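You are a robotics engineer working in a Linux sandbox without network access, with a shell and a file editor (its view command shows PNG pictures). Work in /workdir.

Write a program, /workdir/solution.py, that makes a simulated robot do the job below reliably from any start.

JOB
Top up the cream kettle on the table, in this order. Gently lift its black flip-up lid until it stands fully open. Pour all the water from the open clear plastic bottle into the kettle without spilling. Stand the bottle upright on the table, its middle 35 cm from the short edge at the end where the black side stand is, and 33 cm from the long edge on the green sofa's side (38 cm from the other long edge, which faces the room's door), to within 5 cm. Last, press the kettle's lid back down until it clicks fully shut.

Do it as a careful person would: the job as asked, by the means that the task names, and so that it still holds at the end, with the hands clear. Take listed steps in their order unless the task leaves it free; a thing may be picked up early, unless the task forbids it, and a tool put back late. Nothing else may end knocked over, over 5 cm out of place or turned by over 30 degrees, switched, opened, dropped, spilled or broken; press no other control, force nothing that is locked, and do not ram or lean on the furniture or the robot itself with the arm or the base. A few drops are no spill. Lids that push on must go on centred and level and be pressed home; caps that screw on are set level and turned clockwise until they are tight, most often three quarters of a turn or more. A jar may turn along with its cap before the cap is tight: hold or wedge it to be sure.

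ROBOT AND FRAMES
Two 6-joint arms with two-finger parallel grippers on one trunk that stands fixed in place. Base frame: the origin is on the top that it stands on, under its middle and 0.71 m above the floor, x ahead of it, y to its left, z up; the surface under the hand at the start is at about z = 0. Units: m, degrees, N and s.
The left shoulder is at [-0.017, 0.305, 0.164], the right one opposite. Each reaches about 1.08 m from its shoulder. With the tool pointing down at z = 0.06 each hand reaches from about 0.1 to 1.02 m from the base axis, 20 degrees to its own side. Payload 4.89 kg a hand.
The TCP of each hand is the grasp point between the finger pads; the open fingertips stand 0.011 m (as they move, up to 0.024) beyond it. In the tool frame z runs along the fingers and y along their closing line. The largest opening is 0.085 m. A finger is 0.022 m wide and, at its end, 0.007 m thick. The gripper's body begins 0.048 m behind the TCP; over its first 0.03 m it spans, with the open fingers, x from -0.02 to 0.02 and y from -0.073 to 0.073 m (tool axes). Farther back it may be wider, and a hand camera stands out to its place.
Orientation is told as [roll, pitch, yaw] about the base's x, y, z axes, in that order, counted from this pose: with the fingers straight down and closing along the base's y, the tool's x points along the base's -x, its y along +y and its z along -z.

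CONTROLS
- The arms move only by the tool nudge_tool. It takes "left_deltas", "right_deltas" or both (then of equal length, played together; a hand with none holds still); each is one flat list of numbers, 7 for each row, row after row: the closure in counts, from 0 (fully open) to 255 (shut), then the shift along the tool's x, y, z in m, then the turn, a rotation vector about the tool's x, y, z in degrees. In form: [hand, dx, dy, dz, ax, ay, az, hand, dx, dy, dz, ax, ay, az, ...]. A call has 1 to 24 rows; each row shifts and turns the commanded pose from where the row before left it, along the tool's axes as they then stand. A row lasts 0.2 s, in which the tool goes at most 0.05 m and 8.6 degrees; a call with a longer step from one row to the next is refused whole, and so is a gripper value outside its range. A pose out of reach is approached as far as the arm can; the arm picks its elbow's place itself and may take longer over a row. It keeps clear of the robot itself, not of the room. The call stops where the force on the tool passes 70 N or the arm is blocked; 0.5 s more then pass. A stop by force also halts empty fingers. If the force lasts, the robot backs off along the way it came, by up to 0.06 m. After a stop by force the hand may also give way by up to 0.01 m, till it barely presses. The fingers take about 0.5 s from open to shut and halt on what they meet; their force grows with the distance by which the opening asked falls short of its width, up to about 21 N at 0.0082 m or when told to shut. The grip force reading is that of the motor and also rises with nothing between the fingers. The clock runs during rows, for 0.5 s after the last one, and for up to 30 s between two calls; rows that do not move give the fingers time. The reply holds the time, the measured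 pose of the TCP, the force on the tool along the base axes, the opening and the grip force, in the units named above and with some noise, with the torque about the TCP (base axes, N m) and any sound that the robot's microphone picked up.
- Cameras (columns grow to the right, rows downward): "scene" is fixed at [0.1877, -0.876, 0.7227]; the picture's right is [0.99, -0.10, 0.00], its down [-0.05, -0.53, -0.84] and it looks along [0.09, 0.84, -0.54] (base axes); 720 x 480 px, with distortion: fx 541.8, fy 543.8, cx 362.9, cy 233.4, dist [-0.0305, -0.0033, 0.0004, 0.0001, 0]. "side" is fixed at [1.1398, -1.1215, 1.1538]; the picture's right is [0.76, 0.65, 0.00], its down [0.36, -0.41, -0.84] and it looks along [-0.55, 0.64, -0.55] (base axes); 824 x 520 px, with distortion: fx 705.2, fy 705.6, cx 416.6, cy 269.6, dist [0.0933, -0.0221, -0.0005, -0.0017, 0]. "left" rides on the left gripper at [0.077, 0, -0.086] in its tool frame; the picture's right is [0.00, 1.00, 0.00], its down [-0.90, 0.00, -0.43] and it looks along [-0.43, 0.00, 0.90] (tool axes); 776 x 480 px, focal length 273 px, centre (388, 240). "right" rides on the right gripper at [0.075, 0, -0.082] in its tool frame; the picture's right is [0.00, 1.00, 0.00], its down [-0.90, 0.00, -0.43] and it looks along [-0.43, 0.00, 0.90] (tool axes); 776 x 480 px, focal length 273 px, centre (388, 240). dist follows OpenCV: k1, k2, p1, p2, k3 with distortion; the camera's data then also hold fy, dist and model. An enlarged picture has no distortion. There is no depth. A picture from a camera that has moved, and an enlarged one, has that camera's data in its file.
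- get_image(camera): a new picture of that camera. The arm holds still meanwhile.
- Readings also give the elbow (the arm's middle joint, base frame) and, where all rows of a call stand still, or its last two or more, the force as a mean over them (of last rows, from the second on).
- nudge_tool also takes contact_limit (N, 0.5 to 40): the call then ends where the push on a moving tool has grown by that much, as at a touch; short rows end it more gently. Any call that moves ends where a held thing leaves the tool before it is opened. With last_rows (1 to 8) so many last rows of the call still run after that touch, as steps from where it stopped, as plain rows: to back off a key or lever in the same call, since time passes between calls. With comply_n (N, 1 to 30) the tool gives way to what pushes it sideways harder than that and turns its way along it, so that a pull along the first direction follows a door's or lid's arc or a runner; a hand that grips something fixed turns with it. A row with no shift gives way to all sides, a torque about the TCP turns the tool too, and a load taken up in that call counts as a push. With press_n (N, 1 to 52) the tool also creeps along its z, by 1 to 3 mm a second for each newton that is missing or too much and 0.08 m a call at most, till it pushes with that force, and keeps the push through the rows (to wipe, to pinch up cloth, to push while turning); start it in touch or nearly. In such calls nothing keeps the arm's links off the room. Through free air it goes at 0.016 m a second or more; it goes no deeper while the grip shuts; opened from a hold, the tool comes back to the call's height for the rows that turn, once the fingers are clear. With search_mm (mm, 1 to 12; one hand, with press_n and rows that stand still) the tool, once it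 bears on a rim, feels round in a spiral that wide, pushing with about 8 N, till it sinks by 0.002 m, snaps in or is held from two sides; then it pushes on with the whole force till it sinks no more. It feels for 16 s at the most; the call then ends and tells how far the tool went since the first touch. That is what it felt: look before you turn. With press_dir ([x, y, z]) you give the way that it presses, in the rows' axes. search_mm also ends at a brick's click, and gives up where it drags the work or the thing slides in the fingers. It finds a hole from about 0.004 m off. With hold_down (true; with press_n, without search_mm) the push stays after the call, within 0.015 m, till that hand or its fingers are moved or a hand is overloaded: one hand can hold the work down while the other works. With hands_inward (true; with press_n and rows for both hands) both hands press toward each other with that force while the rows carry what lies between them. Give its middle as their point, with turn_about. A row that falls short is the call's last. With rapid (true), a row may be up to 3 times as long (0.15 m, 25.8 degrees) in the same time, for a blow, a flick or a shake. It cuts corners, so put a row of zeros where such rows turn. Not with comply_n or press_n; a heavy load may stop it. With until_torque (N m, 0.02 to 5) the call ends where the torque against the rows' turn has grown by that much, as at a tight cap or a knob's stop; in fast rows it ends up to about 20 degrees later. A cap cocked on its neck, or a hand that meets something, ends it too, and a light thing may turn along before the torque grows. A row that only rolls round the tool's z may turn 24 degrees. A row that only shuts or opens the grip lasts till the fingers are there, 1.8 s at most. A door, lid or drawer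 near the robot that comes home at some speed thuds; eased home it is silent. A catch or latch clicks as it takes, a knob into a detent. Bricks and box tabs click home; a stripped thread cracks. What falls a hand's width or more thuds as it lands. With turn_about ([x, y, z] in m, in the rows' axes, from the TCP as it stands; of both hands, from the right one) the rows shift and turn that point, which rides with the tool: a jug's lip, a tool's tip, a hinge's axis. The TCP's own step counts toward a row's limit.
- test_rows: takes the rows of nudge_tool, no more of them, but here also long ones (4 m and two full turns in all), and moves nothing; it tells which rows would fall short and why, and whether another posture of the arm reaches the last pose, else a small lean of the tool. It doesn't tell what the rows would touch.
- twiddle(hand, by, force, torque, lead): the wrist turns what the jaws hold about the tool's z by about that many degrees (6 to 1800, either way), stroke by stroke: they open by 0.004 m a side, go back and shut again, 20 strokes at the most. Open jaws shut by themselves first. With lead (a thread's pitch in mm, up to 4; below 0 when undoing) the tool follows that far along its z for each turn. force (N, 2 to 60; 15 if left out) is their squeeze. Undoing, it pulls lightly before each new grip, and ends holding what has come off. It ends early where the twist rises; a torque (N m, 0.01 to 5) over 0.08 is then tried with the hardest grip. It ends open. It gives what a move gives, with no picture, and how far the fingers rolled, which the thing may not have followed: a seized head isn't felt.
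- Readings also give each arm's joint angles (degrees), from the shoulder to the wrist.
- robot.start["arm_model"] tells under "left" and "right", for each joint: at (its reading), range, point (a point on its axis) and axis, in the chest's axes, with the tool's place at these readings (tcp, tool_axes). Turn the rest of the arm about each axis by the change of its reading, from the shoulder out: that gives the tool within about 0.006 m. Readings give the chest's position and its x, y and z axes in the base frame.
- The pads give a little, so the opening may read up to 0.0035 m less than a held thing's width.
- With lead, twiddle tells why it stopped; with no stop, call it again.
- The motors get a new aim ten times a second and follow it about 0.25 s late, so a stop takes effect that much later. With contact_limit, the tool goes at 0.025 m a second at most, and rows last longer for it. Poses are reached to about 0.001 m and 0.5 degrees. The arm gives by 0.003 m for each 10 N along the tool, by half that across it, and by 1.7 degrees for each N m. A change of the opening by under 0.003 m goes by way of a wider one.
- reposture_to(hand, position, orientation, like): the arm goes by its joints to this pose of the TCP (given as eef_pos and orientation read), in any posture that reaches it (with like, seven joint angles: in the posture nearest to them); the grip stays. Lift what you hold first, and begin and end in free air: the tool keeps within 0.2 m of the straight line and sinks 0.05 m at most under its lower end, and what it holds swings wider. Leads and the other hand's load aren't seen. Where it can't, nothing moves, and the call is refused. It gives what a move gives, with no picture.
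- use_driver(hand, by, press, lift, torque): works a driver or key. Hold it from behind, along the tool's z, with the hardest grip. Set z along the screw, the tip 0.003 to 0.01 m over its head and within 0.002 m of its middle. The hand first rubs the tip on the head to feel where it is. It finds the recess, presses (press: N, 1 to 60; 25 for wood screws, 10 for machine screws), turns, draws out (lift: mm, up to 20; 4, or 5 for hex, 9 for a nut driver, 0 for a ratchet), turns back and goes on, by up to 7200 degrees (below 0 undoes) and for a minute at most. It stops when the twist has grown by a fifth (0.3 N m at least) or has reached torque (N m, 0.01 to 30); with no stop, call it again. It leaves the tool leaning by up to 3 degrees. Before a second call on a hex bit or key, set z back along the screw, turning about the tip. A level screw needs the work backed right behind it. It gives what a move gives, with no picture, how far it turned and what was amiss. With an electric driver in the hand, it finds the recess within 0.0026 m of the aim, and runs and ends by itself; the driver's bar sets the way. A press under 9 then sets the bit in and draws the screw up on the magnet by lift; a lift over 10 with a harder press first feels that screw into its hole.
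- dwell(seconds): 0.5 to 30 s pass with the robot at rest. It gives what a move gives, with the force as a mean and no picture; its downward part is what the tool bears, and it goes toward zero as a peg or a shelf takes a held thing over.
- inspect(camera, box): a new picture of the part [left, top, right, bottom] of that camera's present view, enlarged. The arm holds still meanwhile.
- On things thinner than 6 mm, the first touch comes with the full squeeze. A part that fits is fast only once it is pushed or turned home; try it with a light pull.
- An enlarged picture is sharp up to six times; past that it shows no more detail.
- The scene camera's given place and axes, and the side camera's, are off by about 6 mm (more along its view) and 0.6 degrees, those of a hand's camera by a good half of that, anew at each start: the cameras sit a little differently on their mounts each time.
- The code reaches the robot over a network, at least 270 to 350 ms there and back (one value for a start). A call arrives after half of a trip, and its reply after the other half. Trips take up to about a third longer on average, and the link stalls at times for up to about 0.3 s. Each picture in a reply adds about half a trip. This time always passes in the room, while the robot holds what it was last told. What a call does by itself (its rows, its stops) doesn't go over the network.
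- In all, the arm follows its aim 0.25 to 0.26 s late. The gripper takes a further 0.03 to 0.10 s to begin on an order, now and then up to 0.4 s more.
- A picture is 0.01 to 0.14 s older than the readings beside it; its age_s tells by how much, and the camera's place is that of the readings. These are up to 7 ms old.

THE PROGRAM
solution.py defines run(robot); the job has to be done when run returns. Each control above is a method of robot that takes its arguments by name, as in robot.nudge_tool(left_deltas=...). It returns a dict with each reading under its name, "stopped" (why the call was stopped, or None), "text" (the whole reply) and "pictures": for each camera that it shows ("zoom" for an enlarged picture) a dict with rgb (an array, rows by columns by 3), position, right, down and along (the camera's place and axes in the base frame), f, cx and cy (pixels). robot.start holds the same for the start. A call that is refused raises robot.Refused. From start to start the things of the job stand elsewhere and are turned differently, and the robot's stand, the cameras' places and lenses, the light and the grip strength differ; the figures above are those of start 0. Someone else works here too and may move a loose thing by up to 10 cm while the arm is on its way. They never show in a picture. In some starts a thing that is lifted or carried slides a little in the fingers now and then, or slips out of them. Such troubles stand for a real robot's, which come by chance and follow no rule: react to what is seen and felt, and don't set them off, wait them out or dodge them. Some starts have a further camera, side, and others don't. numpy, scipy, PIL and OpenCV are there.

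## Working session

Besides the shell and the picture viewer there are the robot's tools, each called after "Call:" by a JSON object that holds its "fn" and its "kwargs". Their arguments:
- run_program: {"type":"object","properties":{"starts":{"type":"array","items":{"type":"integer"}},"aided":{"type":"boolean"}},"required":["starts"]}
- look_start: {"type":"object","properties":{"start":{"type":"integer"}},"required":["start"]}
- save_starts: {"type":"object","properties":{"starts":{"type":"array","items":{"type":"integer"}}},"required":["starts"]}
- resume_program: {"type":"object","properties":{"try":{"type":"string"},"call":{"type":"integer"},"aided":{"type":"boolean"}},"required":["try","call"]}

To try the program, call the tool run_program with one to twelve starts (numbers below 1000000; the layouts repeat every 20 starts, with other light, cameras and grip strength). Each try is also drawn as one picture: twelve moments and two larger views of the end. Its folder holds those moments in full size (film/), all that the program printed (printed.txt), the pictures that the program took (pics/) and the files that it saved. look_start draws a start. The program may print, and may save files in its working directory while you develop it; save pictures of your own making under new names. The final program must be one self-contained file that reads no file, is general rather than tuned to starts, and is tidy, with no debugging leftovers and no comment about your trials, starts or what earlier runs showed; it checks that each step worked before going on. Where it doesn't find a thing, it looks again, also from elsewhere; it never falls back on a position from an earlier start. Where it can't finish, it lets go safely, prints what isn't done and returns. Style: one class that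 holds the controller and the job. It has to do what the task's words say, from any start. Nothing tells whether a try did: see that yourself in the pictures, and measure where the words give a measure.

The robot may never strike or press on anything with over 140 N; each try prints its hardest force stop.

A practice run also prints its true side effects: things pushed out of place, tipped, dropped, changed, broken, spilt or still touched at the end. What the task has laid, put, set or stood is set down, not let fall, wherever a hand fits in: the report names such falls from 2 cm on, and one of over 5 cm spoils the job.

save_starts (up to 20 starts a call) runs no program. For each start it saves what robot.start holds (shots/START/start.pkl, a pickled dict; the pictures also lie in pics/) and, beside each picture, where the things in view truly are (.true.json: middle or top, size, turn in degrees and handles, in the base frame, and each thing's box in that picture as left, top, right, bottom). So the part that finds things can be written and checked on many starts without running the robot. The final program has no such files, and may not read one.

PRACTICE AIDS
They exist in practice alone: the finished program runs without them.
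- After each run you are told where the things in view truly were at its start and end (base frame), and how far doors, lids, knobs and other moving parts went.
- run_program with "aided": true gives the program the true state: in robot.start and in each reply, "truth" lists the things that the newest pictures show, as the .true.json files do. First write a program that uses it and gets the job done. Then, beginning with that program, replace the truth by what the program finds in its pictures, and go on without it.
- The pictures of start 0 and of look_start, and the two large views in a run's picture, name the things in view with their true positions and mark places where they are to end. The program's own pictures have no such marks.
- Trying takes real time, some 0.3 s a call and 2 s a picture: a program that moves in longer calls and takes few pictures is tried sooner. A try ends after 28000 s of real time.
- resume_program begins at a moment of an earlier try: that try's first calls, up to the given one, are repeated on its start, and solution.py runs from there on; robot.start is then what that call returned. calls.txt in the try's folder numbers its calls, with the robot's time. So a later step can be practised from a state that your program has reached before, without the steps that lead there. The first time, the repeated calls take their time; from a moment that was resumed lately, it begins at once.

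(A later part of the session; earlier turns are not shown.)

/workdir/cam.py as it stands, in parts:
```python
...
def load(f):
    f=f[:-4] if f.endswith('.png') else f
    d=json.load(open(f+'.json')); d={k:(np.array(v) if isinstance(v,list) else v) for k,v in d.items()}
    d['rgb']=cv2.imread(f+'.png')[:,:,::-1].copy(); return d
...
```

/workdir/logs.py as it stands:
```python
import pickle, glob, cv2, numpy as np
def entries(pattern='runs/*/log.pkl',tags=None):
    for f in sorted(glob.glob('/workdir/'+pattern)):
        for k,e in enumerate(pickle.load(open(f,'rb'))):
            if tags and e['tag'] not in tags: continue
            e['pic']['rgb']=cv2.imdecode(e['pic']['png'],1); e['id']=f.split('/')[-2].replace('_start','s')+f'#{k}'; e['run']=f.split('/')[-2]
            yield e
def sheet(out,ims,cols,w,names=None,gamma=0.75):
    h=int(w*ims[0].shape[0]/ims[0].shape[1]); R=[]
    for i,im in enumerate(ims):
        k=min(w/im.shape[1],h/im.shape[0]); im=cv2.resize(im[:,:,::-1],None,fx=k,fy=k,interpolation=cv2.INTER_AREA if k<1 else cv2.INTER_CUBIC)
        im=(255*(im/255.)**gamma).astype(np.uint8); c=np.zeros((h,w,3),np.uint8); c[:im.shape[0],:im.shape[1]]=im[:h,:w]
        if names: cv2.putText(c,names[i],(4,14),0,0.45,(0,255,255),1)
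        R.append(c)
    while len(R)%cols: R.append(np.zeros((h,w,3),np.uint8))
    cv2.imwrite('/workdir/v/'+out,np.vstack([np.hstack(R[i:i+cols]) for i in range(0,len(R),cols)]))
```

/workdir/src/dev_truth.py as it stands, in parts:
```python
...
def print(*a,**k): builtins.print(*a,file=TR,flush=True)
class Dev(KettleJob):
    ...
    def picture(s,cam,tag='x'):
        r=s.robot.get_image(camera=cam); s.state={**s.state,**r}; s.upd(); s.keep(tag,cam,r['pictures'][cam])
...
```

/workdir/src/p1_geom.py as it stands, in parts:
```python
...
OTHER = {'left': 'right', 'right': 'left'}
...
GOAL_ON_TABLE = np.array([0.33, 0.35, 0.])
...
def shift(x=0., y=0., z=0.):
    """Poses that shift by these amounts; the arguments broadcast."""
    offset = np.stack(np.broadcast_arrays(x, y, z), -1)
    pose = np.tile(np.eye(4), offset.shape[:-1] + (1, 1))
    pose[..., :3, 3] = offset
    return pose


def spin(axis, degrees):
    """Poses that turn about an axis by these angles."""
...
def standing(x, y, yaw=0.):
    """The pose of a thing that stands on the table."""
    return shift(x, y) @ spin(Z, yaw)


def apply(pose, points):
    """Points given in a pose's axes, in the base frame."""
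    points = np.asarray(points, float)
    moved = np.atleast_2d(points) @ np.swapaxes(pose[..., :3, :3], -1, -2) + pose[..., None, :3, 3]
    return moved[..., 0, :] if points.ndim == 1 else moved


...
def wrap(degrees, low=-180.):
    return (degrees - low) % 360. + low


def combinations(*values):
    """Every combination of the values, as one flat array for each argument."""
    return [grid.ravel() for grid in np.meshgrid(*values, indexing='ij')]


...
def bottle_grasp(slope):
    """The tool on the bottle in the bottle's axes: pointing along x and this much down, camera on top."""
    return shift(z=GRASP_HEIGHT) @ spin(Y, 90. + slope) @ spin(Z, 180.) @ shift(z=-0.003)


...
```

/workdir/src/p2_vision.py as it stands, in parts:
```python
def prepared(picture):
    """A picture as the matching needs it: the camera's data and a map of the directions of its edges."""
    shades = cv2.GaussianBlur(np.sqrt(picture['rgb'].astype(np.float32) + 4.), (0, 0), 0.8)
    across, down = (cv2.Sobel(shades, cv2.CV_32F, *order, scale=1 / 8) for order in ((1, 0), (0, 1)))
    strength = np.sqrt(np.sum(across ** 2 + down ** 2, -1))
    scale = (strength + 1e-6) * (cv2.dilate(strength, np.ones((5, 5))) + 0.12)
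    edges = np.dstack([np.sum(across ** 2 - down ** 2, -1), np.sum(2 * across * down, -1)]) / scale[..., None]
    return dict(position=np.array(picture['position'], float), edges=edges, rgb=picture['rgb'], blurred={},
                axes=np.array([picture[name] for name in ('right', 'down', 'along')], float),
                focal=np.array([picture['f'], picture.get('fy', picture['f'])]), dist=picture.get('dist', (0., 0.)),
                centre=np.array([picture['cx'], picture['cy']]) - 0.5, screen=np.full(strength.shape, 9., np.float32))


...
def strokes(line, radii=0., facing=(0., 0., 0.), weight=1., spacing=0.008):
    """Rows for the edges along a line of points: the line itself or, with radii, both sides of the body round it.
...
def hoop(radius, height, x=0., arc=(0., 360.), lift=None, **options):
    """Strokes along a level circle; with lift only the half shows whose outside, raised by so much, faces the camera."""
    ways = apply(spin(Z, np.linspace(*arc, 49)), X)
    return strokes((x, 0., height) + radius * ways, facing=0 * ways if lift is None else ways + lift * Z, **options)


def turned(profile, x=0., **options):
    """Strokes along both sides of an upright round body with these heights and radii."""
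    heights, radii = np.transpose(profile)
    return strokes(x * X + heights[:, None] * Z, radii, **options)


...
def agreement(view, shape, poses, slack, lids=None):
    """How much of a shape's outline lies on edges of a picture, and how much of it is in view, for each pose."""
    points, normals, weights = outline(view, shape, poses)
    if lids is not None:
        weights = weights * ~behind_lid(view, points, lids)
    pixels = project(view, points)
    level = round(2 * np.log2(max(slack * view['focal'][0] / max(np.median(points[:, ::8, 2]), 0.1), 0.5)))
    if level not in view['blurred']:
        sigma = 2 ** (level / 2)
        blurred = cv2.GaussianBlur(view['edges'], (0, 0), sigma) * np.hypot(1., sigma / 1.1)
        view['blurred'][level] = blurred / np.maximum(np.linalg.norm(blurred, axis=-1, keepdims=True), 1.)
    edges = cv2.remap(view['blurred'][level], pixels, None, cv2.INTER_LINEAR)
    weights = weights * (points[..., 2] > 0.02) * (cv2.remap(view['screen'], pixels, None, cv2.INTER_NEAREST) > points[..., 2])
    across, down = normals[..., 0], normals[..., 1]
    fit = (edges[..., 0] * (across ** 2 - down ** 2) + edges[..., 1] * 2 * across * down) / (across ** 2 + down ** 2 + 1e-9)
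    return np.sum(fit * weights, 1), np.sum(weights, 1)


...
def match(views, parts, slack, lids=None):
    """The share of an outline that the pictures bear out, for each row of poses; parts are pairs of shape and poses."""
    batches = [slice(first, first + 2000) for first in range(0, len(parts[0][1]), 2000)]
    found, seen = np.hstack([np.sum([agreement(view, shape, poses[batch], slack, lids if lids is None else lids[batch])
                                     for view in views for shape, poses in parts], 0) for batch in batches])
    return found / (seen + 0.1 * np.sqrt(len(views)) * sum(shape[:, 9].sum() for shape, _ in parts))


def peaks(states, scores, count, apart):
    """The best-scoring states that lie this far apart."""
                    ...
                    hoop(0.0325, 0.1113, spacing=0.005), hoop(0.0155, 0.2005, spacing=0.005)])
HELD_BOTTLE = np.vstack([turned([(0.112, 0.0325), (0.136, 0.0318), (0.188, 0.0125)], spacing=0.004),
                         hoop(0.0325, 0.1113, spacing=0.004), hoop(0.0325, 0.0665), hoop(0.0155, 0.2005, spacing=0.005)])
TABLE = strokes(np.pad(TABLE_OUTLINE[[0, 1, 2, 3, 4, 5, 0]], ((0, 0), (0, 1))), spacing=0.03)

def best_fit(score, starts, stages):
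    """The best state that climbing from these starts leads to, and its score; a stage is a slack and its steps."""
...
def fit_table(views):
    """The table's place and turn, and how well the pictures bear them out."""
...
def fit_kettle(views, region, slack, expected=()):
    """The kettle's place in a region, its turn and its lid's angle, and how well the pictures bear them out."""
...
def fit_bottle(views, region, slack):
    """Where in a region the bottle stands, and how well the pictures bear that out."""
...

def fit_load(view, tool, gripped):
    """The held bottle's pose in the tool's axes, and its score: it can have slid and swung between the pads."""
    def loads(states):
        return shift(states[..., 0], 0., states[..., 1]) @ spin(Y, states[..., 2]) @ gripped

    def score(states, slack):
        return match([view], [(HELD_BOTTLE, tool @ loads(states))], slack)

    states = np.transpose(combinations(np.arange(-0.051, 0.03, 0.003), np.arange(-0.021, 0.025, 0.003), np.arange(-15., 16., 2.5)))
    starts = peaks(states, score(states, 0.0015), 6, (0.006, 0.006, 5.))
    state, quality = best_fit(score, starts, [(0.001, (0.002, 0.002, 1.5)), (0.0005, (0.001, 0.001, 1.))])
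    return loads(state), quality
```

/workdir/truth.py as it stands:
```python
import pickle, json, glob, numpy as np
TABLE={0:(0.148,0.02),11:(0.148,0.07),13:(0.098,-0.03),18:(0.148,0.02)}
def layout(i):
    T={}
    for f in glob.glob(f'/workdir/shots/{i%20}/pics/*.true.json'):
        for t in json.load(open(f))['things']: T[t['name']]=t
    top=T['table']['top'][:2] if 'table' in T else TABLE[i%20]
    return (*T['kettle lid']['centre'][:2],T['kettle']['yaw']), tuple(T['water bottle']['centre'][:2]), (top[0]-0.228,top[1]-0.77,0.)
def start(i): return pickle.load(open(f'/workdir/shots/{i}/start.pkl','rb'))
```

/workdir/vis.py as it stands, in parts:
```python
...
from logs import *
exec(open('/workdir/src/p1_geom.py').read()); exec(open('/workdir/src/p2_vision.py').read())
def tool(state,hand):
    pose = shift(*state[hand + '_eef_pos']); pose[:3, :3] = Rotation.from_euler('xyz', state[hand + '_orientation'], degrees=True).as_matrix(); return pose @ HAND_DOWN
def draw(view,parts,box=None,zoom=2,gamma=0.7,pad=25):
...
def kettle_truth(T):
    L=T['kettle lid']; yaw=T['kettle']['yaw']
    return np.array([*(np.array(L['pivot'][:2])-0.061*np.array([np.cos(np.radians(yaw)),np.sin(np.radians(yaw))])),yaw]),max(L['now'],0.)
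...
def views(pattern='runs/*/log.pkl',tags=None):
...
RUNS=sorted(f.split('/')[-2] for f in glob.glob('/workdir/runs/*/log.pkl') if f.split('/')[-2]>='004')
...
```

```bash
cd /workdir && cat > t7.py <<'E'
from vis import *
np.set_printoptions(precision=3,suppress=True,linewidth=200)
D=[]
for r in RUNS[int(sys.argv[1])::2]:
  for e in views(f'runs/{r}/log.pkl',('load',)):
    v=e['v']; h=e['cam']; T=tool(e['state'],h); v['screen'][:]=9; v['screen'][395:]=0; v.pop('rgb')
    L=e['load'][h]; slope=np.degrees(np.arctan2(-L[2,2],L[0,2])); N=np.linalg.inv(bottle_grasp(round(slope)))
    D.append((e['id'],v,T,N,e['T']['water bottle']))
pickle.dump(D,open(f'held{sys.argv[1]}.pkl','wb'))
E
cat > t7b.py <<'E'
from vis import *
np.set_printoptions(precision=2,suppress=True,linewidth=200)
D=pickle.load(open(f'held{sys.argv[1]}.pkl','rb'))
def mk(r,rs,top,bot,neck=0.0125,sh=0.136): return np.vstack([turned([(0.112, r), (sh, rs), (0.188, neck)], spacing=0.004), hoop(r, top, spacing=0.004), hoop(r, bot), hoop(0.0155, 0.2005, spacing=0.005)])
for par in eval(sys.argv[2]):
    HELD_BOTTLE=mk(*par); R=[]
    for id,v,T,N,B in D:
        v['blurred']={}
        L,s=fit_load(v,T,N); p=T@L
        err=apply(L,(0,0,.1065))-apply(np.linalg.inv(T),B['centre'])
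        pitch=np.degrees(np.arctan2((L@np.linalg.inv(N))[0,2],(L@np.linalg.inv(N))[2,2]))
        R.append((*(err@N[:3,:3]*1e3),pitch if B['tilt']==0 else np.nan,s)); v['blurred']={}
    R=np.array(R); print(par,'mean',np.nanmean(R,0),'sd',np.nanstd(R,0),'max',np.nanmax(abs(R),0),'minscore',R[:,-1].min().round(2),flush=True)
E
export OMP_NUM_THREADS=1; python3 t7.py 0; python3 t7.py 1; P="[(.0325,.0318,.1113,.0665),(.032,.0315,.1113,.0665),(.033,.0323,.1113,.0665),(.032,.032,.112,.066),(.0322,.0322,.1113,.0645)]"; (python3 t7b.py 0 "$P" > o0.txt 2>&1 & python3 t7b.py 1 "$P" > o1.txt 2>&1; wait); cat o0.txt o1.txt
```

```text
(0.0325, 0.0318, 0.1113, 0.0665) mean [ 2.9   0.01 -2.71  1.85  0.51] sd [1.59 0.33 1.3  1.54 0.06] max [6.94 0.96 7.52 4.25 0.63] minscore 0.31
(0.032, 0.0315, 0.1113, 0.0665) mean [ 2.9   0.01 -2.71  1.85  0.51] sd [1.59 0.33 1.3  1.54 0.06] max [6.94 0.96 7.52 4.25 0.63] minscore 0.31
(0.033, 0.0323, 0.1113, 0.0665) mean [ 2.9   0.01 -2.71  1.85  0.51] sd [1.59 0.33 1.3  1.54 0.06] max [6.94 0.96 7.52 4.25 0.63] minscore 0.31
(0.032, 0.032, 0.112, 0.066) mean [ 2.9   0.01 -2.71  1.85  0.51] sd [1.59 0.33 1.3  1.54 0.06] max [6.94 0.96 7.52 4.25 0.63] minscore 0.31
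(0.0322, 0.0322, 0.1113, 0.0645) mean [ 2.9   0.01 -2.71  1.85  0.51] sd [1.59 0.33 1.3  1.54 0.06] max [6.94 0.96 7.52 4.25 0.63] minscore 0.31
(0.0325, 0.0318, 0.1113, 0.0665) mean [ 3.22 -0.05 -2.85  1.12  0.49] sd [2.09 0.38 1.82 1.52 0.06] max [14.54  0.83  8.39  4.75  0.6 ] minscore 0.34
(0.032, 0.0315, 0.1113, 0.0665) mean [ 3.22 -0.05 -2.85  1.12  0.49] sd [2.09 0.38 1.82 1.52 0.06] max [14.54  0.83  8.39  4.75  0.6 ] minscore 0.34
(0.033, 0.0323, 0.1113, 0.0665) mean [ 3.22 -0.05 -2.85  1.12  0.49] sd [2.09 0.38 1.82 1.52 0.06] max [14.54  0.83  8.39  4.75  0.6 ] minscore 0.34
(0.032, 0.032, 0.112, 0.066) mean [ 3.22 -0.05 -2.85  1.12  0.49] sd [2.09 0.38 1.82 1.52 0.06] max [14.54  0.83  8.39  4.75  0.6 ] minscore 0.34
(0.0322, 0.0322, 0.1113, 0.0645) mean [ 3.22 -0.05 -2.85  1.12  0.49] sd [2.09 0.38 1.82 1.52 0.06] max [14.54  0.83  8.39  4.75  0.6 ] minscore 0.34
```

```bash
cd /workdir && sed -i 's/    HELD_BOTTLE=mk/    import vis; vis.HELD_BOTTLE=mk/' t7b.py && cat >> t7b.py <<'E'
    print('   worst',[(D[i][0],R[i].round(2).tolist()) for i in np.argsort(R[:,-1])[:2]],[(D[i][0],R[i].round(2).tolist()) for i in np.argsort(-abs(R[:,0]-R[:,0].mean()))[:1]])
E
export OMP_NUM_THREADS=1; P="[(.0325,.0318,.1113,.0665),(.032,.0315,.1113,.0665),(.0315,.031,.1113,.0665),(.031,.0305,.1113,.0665),(.0315,.031,.1113,.0665,.012),(.0315,.031,.1113,.068,.012)]"; (python3 t7b.py 0 "$P" > o0.txt 2>&1 & python3 t7b.py 1 "$P" > o1.txt 2>&1; wait); cat o0.txt o1.txt
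```

```text
(0.0325, 0.0318, 0.1113, 0.0665) mean [ 2.9   0.01 -2.71  1.85  0.51] sd [1.59 0.33 1.3  1.54 0.06] max [6.94 0.96 7.52 4.25 0.63] minscore 0.31
   worst [('006s30#18', [1.33, -0.48, -1.31, nan, 0.31]), ('006s30#20', [3.29, 0.26, -1.49, nan, 0.38])] [('005s6#18', [6.94, 0.37, -2.89, nan, 0.51])]
(0.032, 0.0315, 0.1113, 0.0665) mean [ 2.41  0.01 -3.24  2.08  0.51] sd [1.74 0.33 6.83 1.16 0.06] max [ 8.15  0.96 48.48  4.75  0.62] minscore 0.33
   worst [('006s30#18', [0.39, -0.48, -0.12, nan, 0.33]), ('006s30#20', [4.16, 0.26, -2.85, nan, 0.38])] [('006s38#16', [8.15, -0.46, -3.72, nan, 0.48])]
(0.0315, 0.031, 0.1113, 0.0665) mean [ 1.71  0.01 -2.42  1.11  0.5 ] sd [1.67 0.33 6.92 1.95 0.06] max [ 7.6   0.96 48.14  4.37  0.6 ] minscore 0.34
   worst [('006s30#18', [-0.21, -0.48, 0.24, nan, 0.34]), ('006s38#18', [5.41, 0.04, -1.21, nan, 0.39])] [('006s38#16', [7.6, -0.46, -3.11, nan, 0.49])]
(0.031, 0.0305, 0.1113, 0.0665) mean [ 1.23  0.01 -1.54  2.08  0.49] sd [1.79 0.33 7.09 1.09 0.05] max [ 7.31  0.96 48.23  3.87  0.59] minscore 0.34
   worst [('006s30#18', [-0.57, -0.48, 0.3, nan, 0.34]), ('006s30#20', [2.36, 0.26, -1.37, nan, 0.37])] [('006s38#16', [7.31, -0.46, -2.85, nan, 0.47])]
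(0.0315, 0.031, 0.1113, 0.0665, 0.012) mean [ 1.62  0.01 -2.33  1.39  0.51] sd [1.7  0.33 6.92 1.76 0.06] max [ 7.27  0.96 48.26  4.25  0.62] minscore 0.33
   worst [('006s30#18', [-0.14, -0.48, 0.45, nan, 0.33]), ('006s38#18', [5.2, 0.04, -0.88, nan, 0.38])] [('006s38#16', [7.27, -0.46, -2.77, nan, 0.48])]
(0.0315, 0.031, 0.1113, 0.068, 0.012) mean [ 1.64  0.01 -2.33  1.49  0.5 ] sd [1.71 0.33 6.98 2.17 0.06] max [ 7.14  0.96 48.26  4.75  0.6 ] minscore 0.33
   worst [('006s30#18', [2.91, -0.48, 2.18, nan, 0.33]), ('006s30#20', [2.59, 0.26, 0.21, nan, 0.37])] [('006s38#16', [7.14, -0.46, -2.73, nan, 0.48])]
(0.0325, 0.0318, 0.1113, 0.0665) mean [ 3.22 -0.05 -2.85  1.12  0.49] sd [2.09 0.38 1.82 1.52 0.06] max [14.54  0.83  8.39  4.75  0.6 ] minscore 0.34
   worst [('006s33#18', [-0.45, -0.19, 1.6, nan, 0.34]), ('006s31#18', [2.13, 0.13, -1.15, nan, 0.34])] [('005s3#15', [14.54, -0.47, -6.52, nan, 0.44])]
(0.032, 0.0315, 0.1113, 0.0665) mean [ 2.7  -0.05 -1.98  0.99  0.49] sd [1.3  0.38 1.71 1.4  0.06] max [6.75 0.83 8.42 3.25 0.61] minscore 0.34
   worst [('006s33#18', [1.09, -0.19, -0.85, nan, 0.34]), ('006s31#18', [2.05, 0.13, -1.21, nan, 0.34])] [('006s27#16', [6.75, -0.14, -2.54, nan, 0.42])]
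(0.0315, 0.031, 0.1113, 0.0665) mean [ 2.18 -0.05 -1.15 -0.4   0.49] sd [1.4  0.38 1.61 3.28 0.06] max [7.02 0.83 5.12 7.88 0.58] minscore 0.34
   worst [('006s31#18', [1.58, 0.13, -1.15, nan, 0.34]), ('006s33#18', [0.92, -0.19, -0.83, nan, 0.35])] [('006s27#16', [7.02, -0.14, -3.33, nan, 0.42])]
(0.031, 0.0305, 0.1113, 0.0665) mean [ 1.58 -0.05 -0.21 -0.09  0.48] sd [1.42 0.38 1.54 3.22 0.06] max [5.1  0.83 4.48 7.25 0.57] minscore 0.34
   worst [('006s29#18', [2.42, -0.32, -4.48, nan, 0.34]), ('006s31#18', [0.72, 0.13, -0.49, nan, 0.34])] [('005s3#12', [5.1, -0.37, 1.31, nan, 0.47])]
(0.0315, 0.031, 0.1113, 0.0665, 0.012) mean [ 1.83 -0.05 -1.17  0.83  0.49] sd [1.28 0.38 1.35 2.61 0.06] max [6.09 0.83 5.13 8.   0.6 ] minscore 0.34
   worst [('006s31#18', [1.2, 0.13, -0.55, nan, 0.34]), ('006s33#18', [0.67, -0.19, -0.53, nan, 0.35])] [('006s27#16', [6.09, -0.14, -1.69, nan, 0.42])]
(0.0315, 0.031, 0.1113, 0.068, 0.012) mean [ 1.89 -0.05 -0.8   0.16  0.48] sd [1.27 0.38 1.46 3.08 0.06] max [5.98 0.83 4.66 8.   0.6 ] minscore 0.33
   worst [('006s33#18', [1.4, -0.19, -0.55, nan, 0.33]), ('006s31#18', [1.25, 0.13, -0.56, nan, 0.33])] [('006s27#16', [5.98, -0.14, -1.86, nan, 0.42])]
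```

```bash
cd /workdir && cat > t11.py <<'E'
from vis import *
import vis
vis.HELD_BOTTLE=np.vstack([turned([(0.112, .032), (.136, .0315), (0.188, .0125)], spacing=0.004), hoop(.032, .1113, spacing=0.004), hoop(.032, .0665), hoop(0.0155, 0.2005, spacing=0.005)])
D=pickle.load(open('held0.pkl','rb')); bad=[]
for id,v,T,N,B in D:
    L,s=fit_load(v,T,N); v['blurred']={}
    if np.linalg.norm(apply(T@L,(0,0,.1065))-B['centre'])>.02: bad.append(id); print(id,s)
del D
ims=[];names=[]
for id in bad+['006s30#18','006s33#18','005s3#15','006s38#16','006s27#16']:
  for e in views(f"runs/{id.split('#')[0].replace('s','_start')}/log.pkl",('load',)):
    if e['id']!=id: continue
    v=e['v']; h=e['cam']; T=tool(e['state'],h); v['screen'][:]=9; v['screen'][395:]=0
    L=e['load'][h]; slope=np.degrees(np.arctan2(-L[2,2],L[0,2])); N=np.linalg.inv(bottle_grasp(round(slope)))
    L,s=fit_load(v,T,N); ims.append(draw(v,[(vis.HELD_BOTTLE,T@L)],(218,0,558,480),1.7)); names.append(id+f' {s:.2f}')
sheet('a0.jpg',ims,3,578,names,gamma=1)
E
python3 t11.py
```

```text
006s32#20 0.5118169836374675
```

View /workdir/v/a0.jpg

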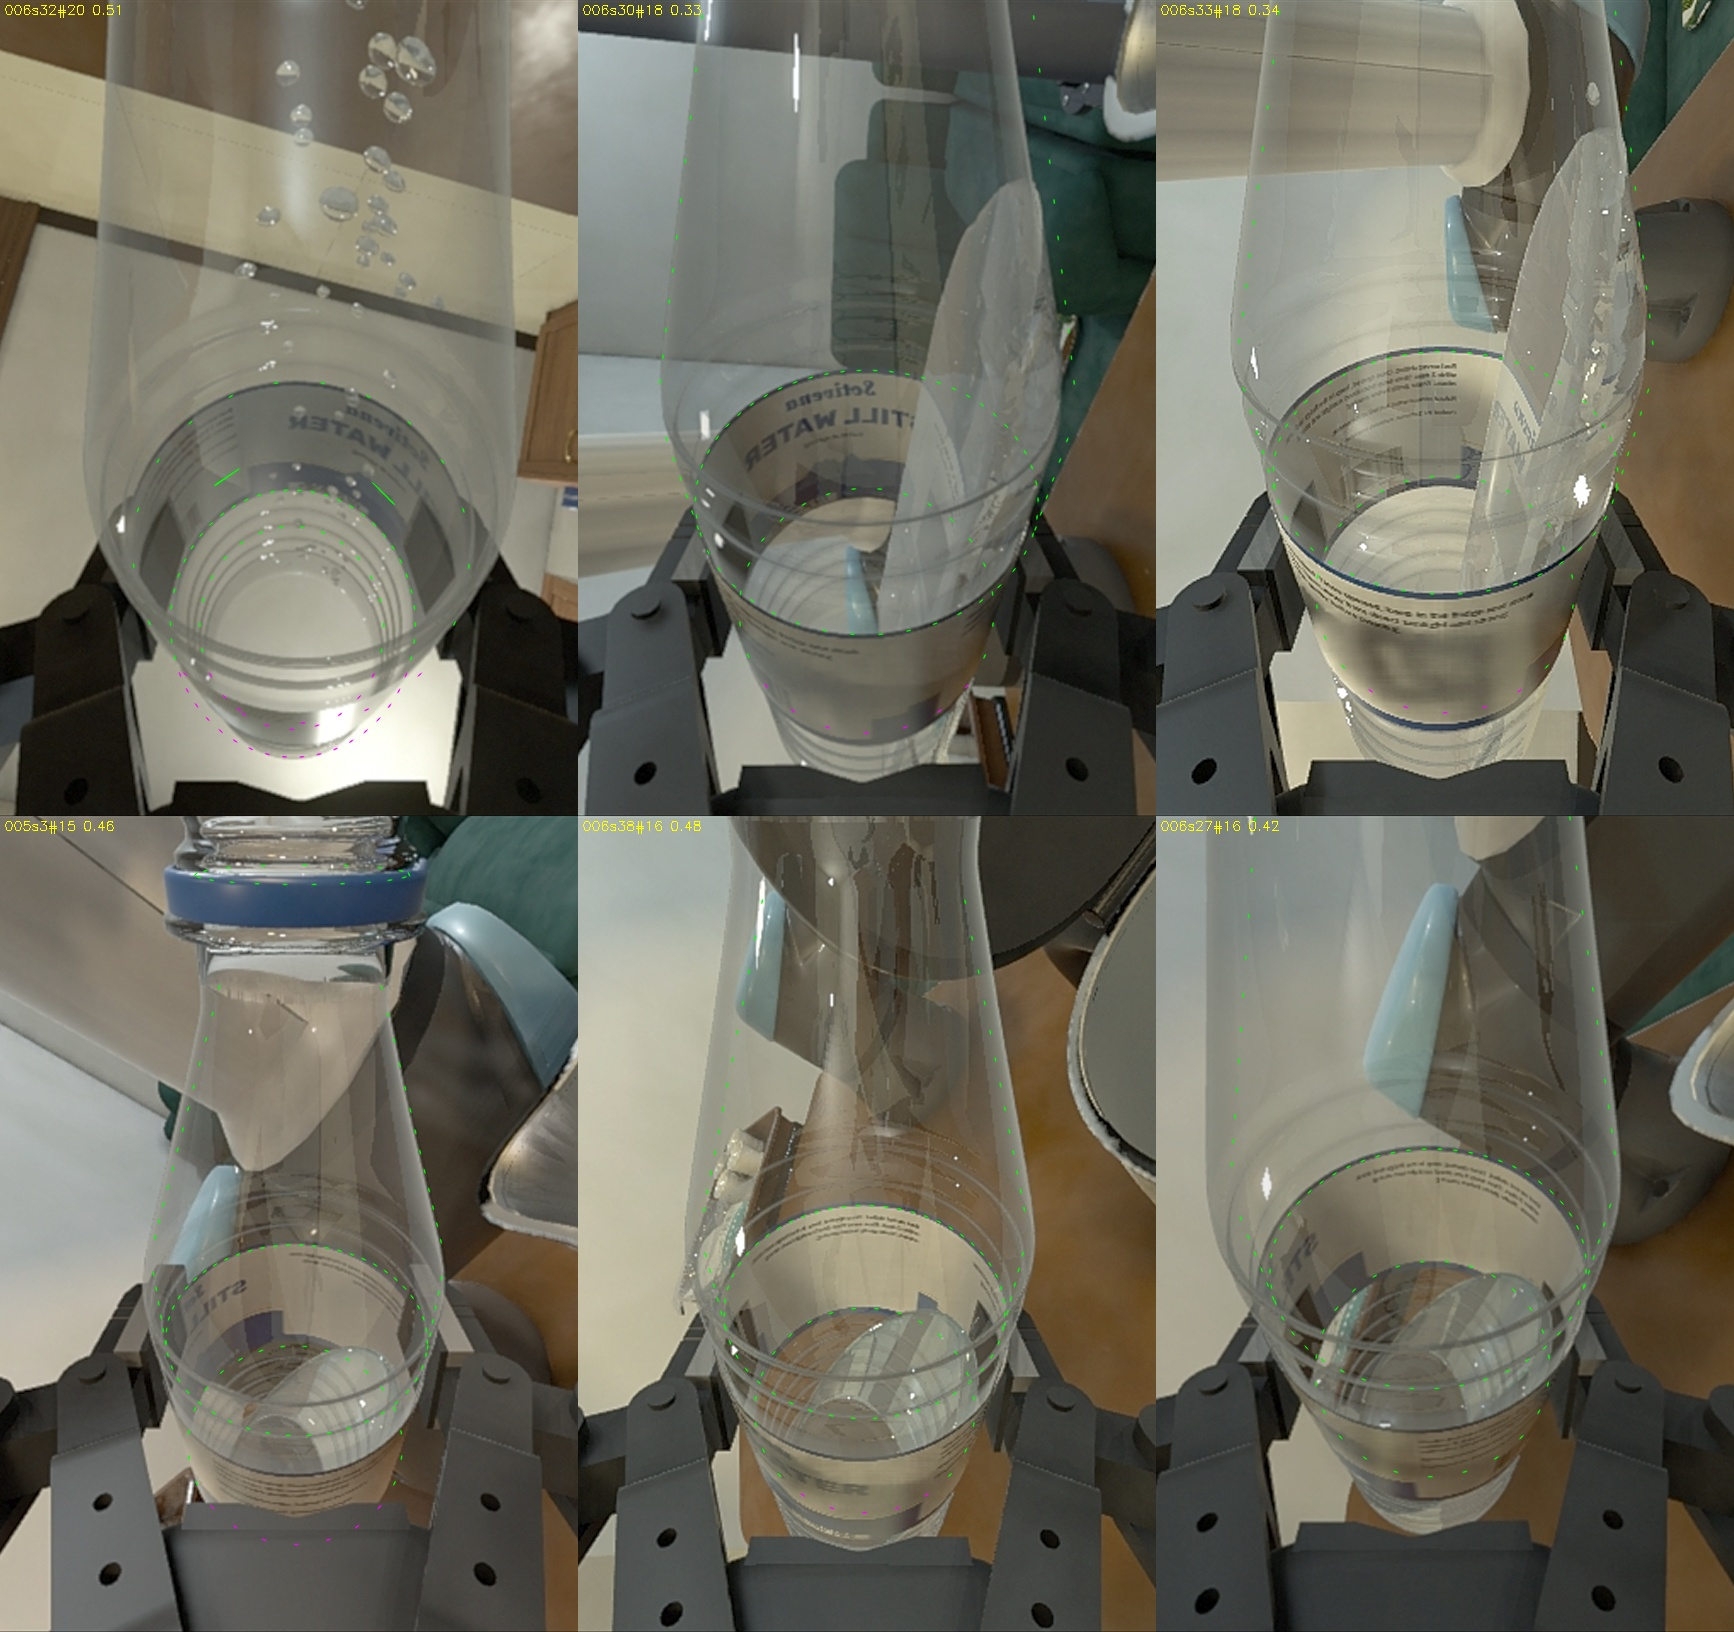

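```bash
cd /workdir && cat > t12.py <<'E'
from vis import *
D=[d for f in('held0.pkl','held1.pkl') for d in pickle.load(open(f,'rb')) if d[4]['tilt']==0]
print(len(D))
zs=np.arange(.03,.205,.0005); rs=np.arange(.029,.0345,.0005); out={}
for name,lift in(('near',1),('far',-1)):
    A=np.zeros((len(rs),len(zs)))
    for id,v,T,N,B in D:
        v['blurred']={}; p=T@N; head=np.degrees(np.arctan2(p[1,0],p[0,0])); P=shift(*B['centre'][:2],B['centre'][2]-.1065+zs)@spin(Z,head)
        for i,r in enumerate(rs):
            f,s=agreement(v,hoop(r,0,arc=(110,250) if lift>0 else(-70,70),spacing=.003),P,.0003); A[i]+=f/(s+3)/len(D)
        v['blurred']={}
    out[name]=A
im=np.vstack([np.vstack([out[k],np.ones((1,len(zs)))]) for k in out]); im=cv2.resize(np.clip(im*400,0,255).astype(np.uint8),None,fx=5,fy=14,interpolation=cv2.INTER_NEAREST)
im=cv2.applyColorMap(im,cv2.COLORMAP_JET)
for z in np.arange(.03,.205,.01): cv2.putText(im,'|%d'%round(z*1000),(int((z-.03)/.0005*5),im.shape[0]//2),0,.45,(255,255,255),1)
cv2.imwrite('v/a0.png',im)
for k,A in out.items():
    for i in (3,5,6,7): a=A[i]; print(k,rs[i].round(4),[(round(zs[j]*1e3,1),round(a[j],2)) for j in range(1,len(zs)-1) if a[j]>=a[j-1] and a[j]>a[j+1] and a[j]>.25])
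E
python3 t12.py | sed 's/np.float64//g'
```

```text
25
near 0.0305 [((46.0), (0.26)), ((47.0), (0.26)), ((49.0), (0.26)), ((50.5), (0.26)), ((57.0), (0.3)), ((58.5), (0.31)), ((60.0), (0.31)), ((69.5), (0.26)), ((79.0), (0.26)), ((84.5), (0.27)), ((101.5), (0.27)), ((103.0), (0.29)), ((104.5), (0.3)), ((109.0), (0.43)), ((124.5), (0.25))]
near 0.0315 [((60.0), (0.29)), ((63.5), (0.33)), ((71.5), (0.27)), ((78.5), (0.26)), ((79.5), (0.26)), ((81.5), (0.26)), ((90.0), (0.29)), ((100.5), (0.26)), ((102.0), (0.26)), ((103.5), (0.26)), ((106.0), (0.29)), ((110.5), (0.45))]
near 0.032 [((65.0), (0.28)), ((66.0), (0.28)), ((67.5), (0.28)), ((91.0), (0.27)), ((93.5), (0.26)), ((96.5), (0.26)), ((107.0), (0.27)), ((111.5), (0.42))]
near 0.0325 [((112.5), (0.37))]
far 0.0305 [((65.5), (0.38)), ((112.5), (0.58)), ((119.0), (0.31)), ((121.0), (0.3)), ((132.5), (0.27))]
far 0.0315 [((64.5), (0.37)), ((111.5), (0.56)), ((118.0), (0.32)), ((120.5), (0.29)), ((129.5), (0.26)), ((132.0), (0.26))]
far 0.032 [((63.5), (0.36)), ((111.5), (0.56)), ((118.0), (0.33)), ((120.5), (0.28)), ((129.0), (0.27)), ((131.5), (0.25))]
far 0.0325 [((63.0), (0.35)), ((111.0), (0.55)), ((117.5), (0.33)), ((120.0), (0.28)), ((129.0), (0.27))]
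```

View /workdir/v/a0.png

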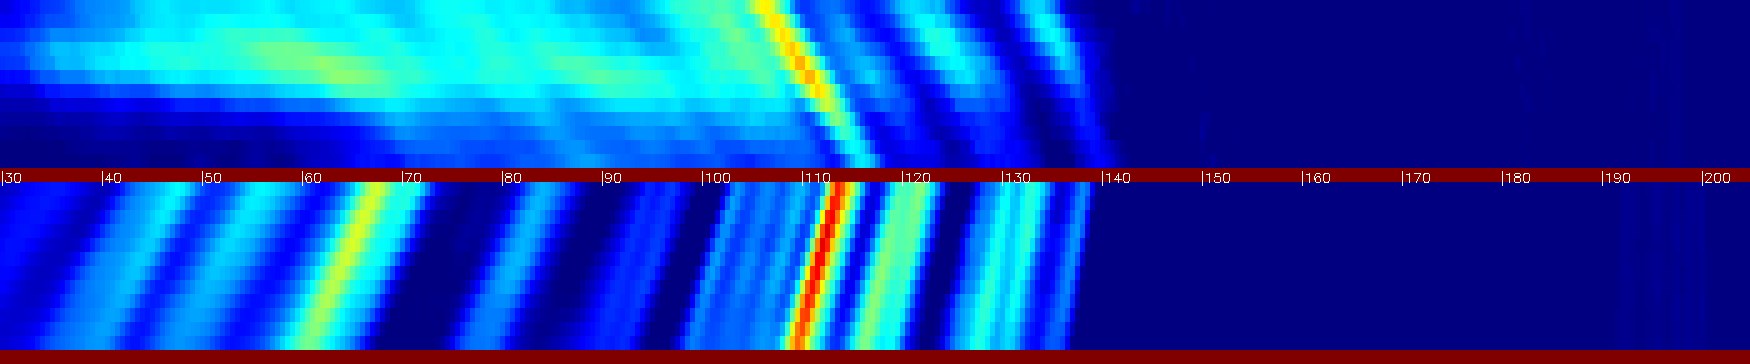

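```bash
cd /workdir && python3 - <<'E'
s=open('src/p2_vision.py').read()
a=s.index('def fit_load(')
s=s[:a]+'''def fit_load(view, tool, load):
    """The held bottle's pose in the tool's axes, and its score: it can slide and swing between the pads.

    Of two fits that are about as good, the one nearer to its last pose counts.
    """
    def loads(states):
        return shift(states[..., 0], 0., states[..., 1]) @ spin(Y, states[..., 2]) @ load

    def score(states, slack):
        return match([view], [(HELD_BOTTLE, tool @ loads(states))], slack) - np.linalg.norm(states * (3., 3., 0.008), axis=-1)

    states = np.transpose(combinations(np.arange(-0.039, 0.04, 0.003), np.arange(-0.021, 0.022, 0.003), np.arange(-12., 13., 2.)))
    starts = peaks(states, score(states, 0.0015), 6, (0.005, 0.005, 4.))
    state, quality = best_fit(score, [np.zeros(3), *starts], [(0.001, (0.002, 0.002, 1.5)), (0.0005, (0.001, 0.001, 1.))])
    return loads(state), quality
'''
open('src/p2_vision.py','w').write(s)
E
cat > t7b.py <<'E'
from vis import *
import vis
np.set_printoptions(precision=2,suppress=True,linewidth=200)
D=pickle.load(open(f'held{sys.argv[1]}.pkl','rb'))
def mk(rs,neck,wr,wt=1.5): return np.vstack([turned([(0.112, .032), (.136, rs), (0.188, neck)], spacing=0.004), hoop(.032, .1115, spacing=0.004,weight=wt), hoop(.032, .064,spacing=.005), hoop(0.0155, 0.2005, spacing=0.005),hoop(.031,.12,weight=wr),hoop(.031,.131,weight=wr)])
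for par in eval(sys.argv[2]):
    vis.HELD_BOTTLE=mk(*par); R=[]; last=None
    for id,v,T,N,B in D:
        if id.split('#')[0]!=last: L=N; last=id.split('#')[0]
        L,s=fit_load(v,T,L); p=T@L
        err=apply(L,(0,0,.1065))-apply(np.linalg.inv(T),B['centre'])
        tl=np.degrees(np.arccos(p[2,2]))
        R.append((*(err@N[:3,:3]*1e3),tl-B['tilt'] if B['tilt']<20 else np.nan,s)); v['blurred']={}
    R=np.array(R); print(par,'mean',np.nanmean(R,0),'sd',np.nanstd(R,0),'max',np.nanmax(abs(R),0),'minscore',R[:,-1].min().round(2),flush=True)
E
export OMP_NUM_THREADS=1; P="[(.0315,.0125,0),(.0315,.0125,.7),(.031,.012,.7),(.031,.012,0),(.0305,.0115,.7),(.031,.012,.7,1)]"; (python3 t7b.py 0 "$P" > o0.txt 2>&1 & python3 t7b.py 1 "$P" > o1.txt 2>&1; wait); cat o0.txt o1.txt
```

```text
(0.0315, 0.0125, 0) mean [ 1.8   0.01 -2.04  0.84  0.51] sd [1.16 0.33 1.19 1.14 0.06] max [4.43 0.96 5.56 3.31 0.58] minscore 0.34
(0.0315, 0.0125, 0.7) mean [ 2.03  0.01 -2.12  0.73  0.47] sd [1.13 0.33 1.12 1.37 0.06] max [4.47 0.96 5.59 3.31 0.57] minscore 0.3
(0.031, 0.012, 0.7) mean [ 1.71  0.01 -1.93  0.69  0.47] sd [0.91 0.33 1.02 1.37 0.06] max [3.99 0.96 4.53 3.43 0.56] minscore 0.3
(0.031, 0.012, 0) mean [ 1.5   0.01 -1.75  0.87  0.52] sd [0.99 0.33 1.06 1.01 0.06] max [3.66 0.96 4.66 3.43 0.61] minscore 0.34
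(0.0305, 0.0115, 0.7) mean [ 1.28  0.01 -1.65  0.84  0.47] sd [0.83 0.33 0.97 1.07 0.06] max [3.13 0.96 4.4  3.68 0.55] minscore 0.31
(0.031, 0.012, 0.7, 1) mean [ 1.73  0.01 -1.85  0.5   0.45] sd [0.89 0.33 1.02 1.39 0.06] max [3.46 0.96 4.66 3.43 0.56] minscore 0.32
(0.0315, 0.0125, 0) mean [ 1.94 -0.05 -2.03  1.21  0.49] sd [0.93 0.38 1.13 1.15 0.07] max [3.31 0.83 4.72 3.09 0.6 ] minscore 0.31
(0.0315, 0.0125, 0.7) mean [ 2.19 -0.05 -2.26  1.31  0.45] sd [0.92 0.38 1.07 1.17 0.07] max [3.74 0.83 5.5  3.43 0.55] minscore 0.29
(0.031, 0.012, 0.7) mean [ 1.68 -0.05 -1.83  1.05  0.46] sd [0.96 0.38 1.07 1.14 0.07] max [3.47 0.83 5.36 3.33 0.56] minscore 0.28
(0.031, 0.012, 0) mean [ 1.55 -0.05 -1.57  0.69  0.5 ] sd [0.81 0.38 1.13 0.95 0.07] max [3.29 0.83 4.58 2.57 0.62] minscore 0.32
(0.0305, 0.0115, 0.7) mean [ 1.31 -0.05 -1.5   0.88  0.46] sd [0.87 0.38 0.92 1.12 0.06] max [3.37 0.83 3.79 3.21 0.56] minscore 0.28
(0.031, 0.012, 0.7, 1) mean [ 1.96 -0.05 -1.89  0.88  0.44] sd [0.98 0.38 1.11 1.11 0.06] max [4.21 0.83 5.29 3.46 0.54] minscore 0.27
```

```bash
cd /workdir && python3 - <<'E'
s=open('src/p2_vision.py').read()
a=s.index('HELD_BOTTLE = '); b=s.index('TABLE = strokes(')
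s=s[:a]+'''HELD_BOTTLE = np.vstack([turned([(0.112, 0.032), (0.136, 0.031), (0.188, 0.012)], spacing=0.004),
                         hoop(0.032, 0.1115, spacing=0.004, weight=1.5), hoop(0.032, 0.064, spacing=0.005),
                         hoop(0.0155, 0.2005, spacing=0.005)])
'''+s[b:]
s=s.replace("return found / (seen + 0.1 * np.sqrt(len(views))","return found / (seen + UNSEEN * np.sqrt(len(views))")
s=s.replace("level = round(2 * np.log2(max(slack * view['focal'][0] / max(np.median(points[:, ::8, 2]), 0.1), 0.5)))","level = round(2 * np.log2(max(slack * view['focal'][0] / max(np.median(points[:, ::8, 2]), 0.1), view['doubt'])))")
s=s.replace("edges=edges, rgb=picture['rgb'], blurred={},","edges=edges, rgb=picture['rgb'], blurred={}, doubt=0.5,")
s="\nUNSEEN = 0.1\n"+s
open('src/p2_vision.py','w').write(s)
E
cat > t13.py <<'E'
from vis import *
import vis
np.set_printoptions(precision=2,suppress=True,linewidth=200)
orig=vis.places_in
def false(fit,V,region,slack,truth):
    vis.places_in=lambda r,s:(lambda P:P[np.linalg.norm(P-truth[:2],axis=1)>.05])(orig(r,s))
    f,s=fit(V,region,slack); vis.places_in=orig
    return s if np.linalg.norm(f[:2]-truth[:2])>.015 else np.nan
for r in RUNS[int(sys.argv[1])::2]:
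    E=list(views(f'runs/{r}/log.pkl',('start','survey'))); k,_=kettle_truth(E[-1]['T']); _,b,T=layout(int(r.split('start')[1])); b=np.array(b)
    region=(np.array(T[:2])+.04,np.array(T[:2])+(.67,1.5)); out=f"{r} {len([e for e in E if e['cam']=='side'])} "
    V=[e['v'] for e in E if not(e['tag']=='survey' and e['cam']=='scene')]
    for doubt in (0.5,2.):
        for e in E: e['v']['doubt']=0.5 if e['cam'] in OTHER else doubt
        f,s=fit_bottle(V,(b-.03,b+.03),.0015); out+=f'| B {np.linalg.norm(f-b)*1e3:.0f} {s:.2f} {false(fit_bottle,V,region,.0015,b):.2f} '
        f,s=fit_kettle(V,(k[:2]-.03,k[:2]+.03),.0015); out+=f'K {np.linalg.norm(f[:2]-k[:2])*1e3:.0f} {wrap(f[2]-k[2]):.0f} {max(f[3],0):.0f} {s:.2f} {false(fit_kettle,V,region,.0015,k):.2f} '
    print(out,flush=True)
E
export OMP_NUM_THREADS=1; (timeout 570 python3 t13.py 0 > o0.txt 2>&1 & timeout 570 python3 t13.py 1 > o1.txt 2>&1; wait); cat o0.txt o1.txt
```

```text
004_start1 1 | B 4 0.39 0.15 K 3 -0 0 0.43 0.27 | B 4 0.42 0.18 K 3 -1 0 0.47 0.31 
005_start2 1 | B 3 0.48 0.20 K 1 0 0 0.47 0.29 | B 3 0.54 0.24 K 1 1 0 0.53 0.32 
005_start4 1 | B 3 0.51 0.17 K 1 -0 0 0.54 0.27 | B 3 0.54 0.19 K 1 -0 0 0.60 0.30 
005_start6 1 | B 3 0.35 0.23 K 2 -0 0 0.43 0.34 | B 3 0.40 0.24 K 2 -0 0 0.49 0.37 
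006_start28 1 | B 3 0.45 0.15 K 2 -0 0 0.48 0.28 | B 2 0.49 0.17 K 2 -0 0 0.53 0.31 
006_start30 1 | B 2 0.43 0.14 K 2 0 0 0.46 0.28 | B 2 0.49 0.17 K 2 0 0 0.51 0.32 
006_start32 1 | B 4 0.35 0.18 K 2 0 0 0.45 0.24 | B 4 0.40 0.22 K 2 -1 0 0.51 0.30 
006_start34 1 | B 3 0.40 0.15 K 2 0 0 0.44 0.25 | B 2 0.43 0.15 K 2 0 0 0.52 0.32 
006_start36 1 | B 2 0.35 0.23 K 1 0 0 0.41 0.27 | B 3 0.38 0.23 K 1 0 0 0.45 0.32 
006_start38 1 | B 1 0.34 0.19 K 2 0 0 0.40 0.23 | B 1 0.38 0.21 K 2 -0 0 0.43 0.26 
005_start0 1 | B 2 0.45 0.13 K 1 1 0 0.45 0.27 | B 1 0.49 0.16 K 1 0 0 0.52 0.29 
005_start3 1 | B 1 0.31 0.20 K 0 -1 0 0.36 0.28 | B 1 0.34 0.24 K 1 -1 0 0.40 0.29 
005_start5 1 | B 3 0.35 0.18 K 2 -1 0 0.45 0.31 | B 2 0.42 0.21 K 2 -1 0 0.50 0.35 
006_start27 1 | B 1 0.44 0.20 K 1 -0 0 0.47 0.28 | B 1 0.48 0.22 K 2 0 0 0.54 0.33 
006_start29 1 | B 1 0.45 0.20 K 1 -0 0 0.48 0.31 | B 1 0.52 0.23 K 2 0 0 0.54 0.34 
006_start31 1 | B 1 0.45 0.17 K 1 0 0 0.45 0.23 | B 1 0.47 0.21 K 1 0 0 0.51 0.27 
006_start33 1 | B 2 0.30 0.17 K 1 0 0 0.40 0.22 | B 2 0.34 0.17 K 2 1 0 0.46 0.25 
006_start35 1 | B 2 0.43 0.14 K 3 -2 0 0.41 0.35 | B 3 0.48 0.18 K 3 -2 0 0.45 0.37 
006_start37 1 | B 3 0.42 0.18 K 1 -0 1 0.47 0.28 | B 2 0.47 0.18 K 1 -0 0 0.54 0.32 
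```

```bash
cd /workdir && for i in $(seq 0 19); do ls shots/$i/pics | grep -c "side.png"; done | tr '\n' ' '; cat > t14.py <<'E'
from vis import *
np.set_printoptions(precision=2,suppress=True,linewidth=200)
for r in RUNS[int(sys.argv[1])::2]:
    E=[e for e in views(f'runs/{r}/log.pkl',('start','survey')) if e['cam']!='side']; k,_=kettle_truth(E[-1]['T']); _,b,T=layout(int(r.split('start')[1])); b=np.array(b)
    for e in E: e['v']['doubt']=0.5 if e['cam'] in OTHER else 2.
    V=[e['v'] for e in E]; t=time.time()
    tb,s=fit_table(V); out=f"{r} T {((tb-T)*[1e3,1e3,1]).round(1)} {s:.2f} goal err {(apply(standing(*tb),GOAL_ON_TABLE)-apply(standing(*T),GOAL_ON_TABLE))[:2].round(3)*1e3}"
    region=(tb[:2]+.04,tb[:2]+(.67,1.5))
    f,s=fit_bottle(V,region,.0015); out+=f'| B {np.linalg.norm(f-b)*1e3:.0f} {s:.2f} '
    f,s=fit_kettle(V,region,.0015); out+=f'K {np.linalg.norm(f[:2]-k[:2])*1e3:.0f} {wrap(f[2]-k[2]):.0f} {max(f[3],0):.0f} {s:.2f} '
    print(out,round(time.time()-t),flush=True)
E
export OMP_NUM_THREADS=1; (timeout 570 python3 t14.py 0 > o0.txt 2>&1 & timeout 570 python3 t14.py 1 > o1.txt 2>&1; wait); cat o0.txt o1.txt
```

```text
1 1 1 1 1 1 1 1 1 1 1 1 1 1 1 1 1 1 1 1 004_start1 T [4.5 0.  0. ] 0.58 goal err [5. 0.]| B 4 0.43 K 3 -1 0 0.47  13
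005_start2 T [-2.5  7.5  0. ] 0.61 goal err [-2.  8.]| B 4 0.55 K 2 0 0 0.50  15
005_start4 T [ 2.   1.5 -0.1] 0.64 goal err [2. 1.]| B 2 0.54 K 1 -0 0 0.60  22
005_start6 T [5.  0.5 0.6] 0.54 goal err [1. 4.]| B 3 0.38 K 3 -0 0 0.48  23
006_start28 T [0.  2.5 0.1] 0.53 goal err [-1.  3.]| B 1 0.39 K 1 -1 0 0.48  22
006_start30 T [0.5 0.  0.1] 0.57 goal err [0. 0.]| B 3 0.45 K 2 0 0 0.45  28
006_start32 T [-5.   3.  -0.2] 0.57 goal err [-4.  2.]| B 2 0.34 K 1 -1 0 0.53  28
006_start34 T [-0.5 -3.  -0.1] 0.57 goal err [ 0. -4.]| B 2 0.49 K 2 0 0 0.55  22
006_start36 T [-2.  -2.   0.1] 0.58 goal err [-3. -1.]| B 1 0.41 K 1 0 0 0.47  17
006_start38 T [-0.5  4.5 -0.2] 0.47 goal err [1. 3.]| B 1 0.45 K 2 0 0 0.40  18
005_start0 T [-4.5  3.  -0.2] 0.66 goal err [-3.  2.]| B 2 0.52 K 1 0 0 0.51  14
005_start3 T [-6.5  6.  -0.3] 0.55 goal err [-5.  4.]| B 0 0.37 K 1 -1 0 0.42  16
005_start5 T [ 1.5  2.5 -0.1] 0.56 goal err [2. 2.]| B 2 0.49 K 2 -1 0 0.53  22
006_start27 T [3.5 1.  0.4] 0.59 goal err [1. 3.]| B 4 0.46 K 2 1 0 0.51  27
006_start29 T [-2.   0.5  0.2] 0.62 goal err [-3.  1.]| B 2 0.55 K 3 0 0 0.51  22
006_start31 T [-0.5  4.   0. ] 0.55 goal err [-1.  4.]| B 1 0.48 K 1 0 0 0.53  28
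006_start33 T [-0.5 14.5  0.2] 0.44 goal err [-1. 15.]| B 2 0.38 K 2 0 0 0.47  27
006_start35 T [1.5 4.  0.1] 0.49 goal err [1. 5.]| B 4 0.43 K 2 -2 0 0.38  19
006_start37 T [-2.5  0.5 -0.1] 0.56 goal err [-2. -0.]| B 1 0.46 K 1 -0 0 0.53  17
```

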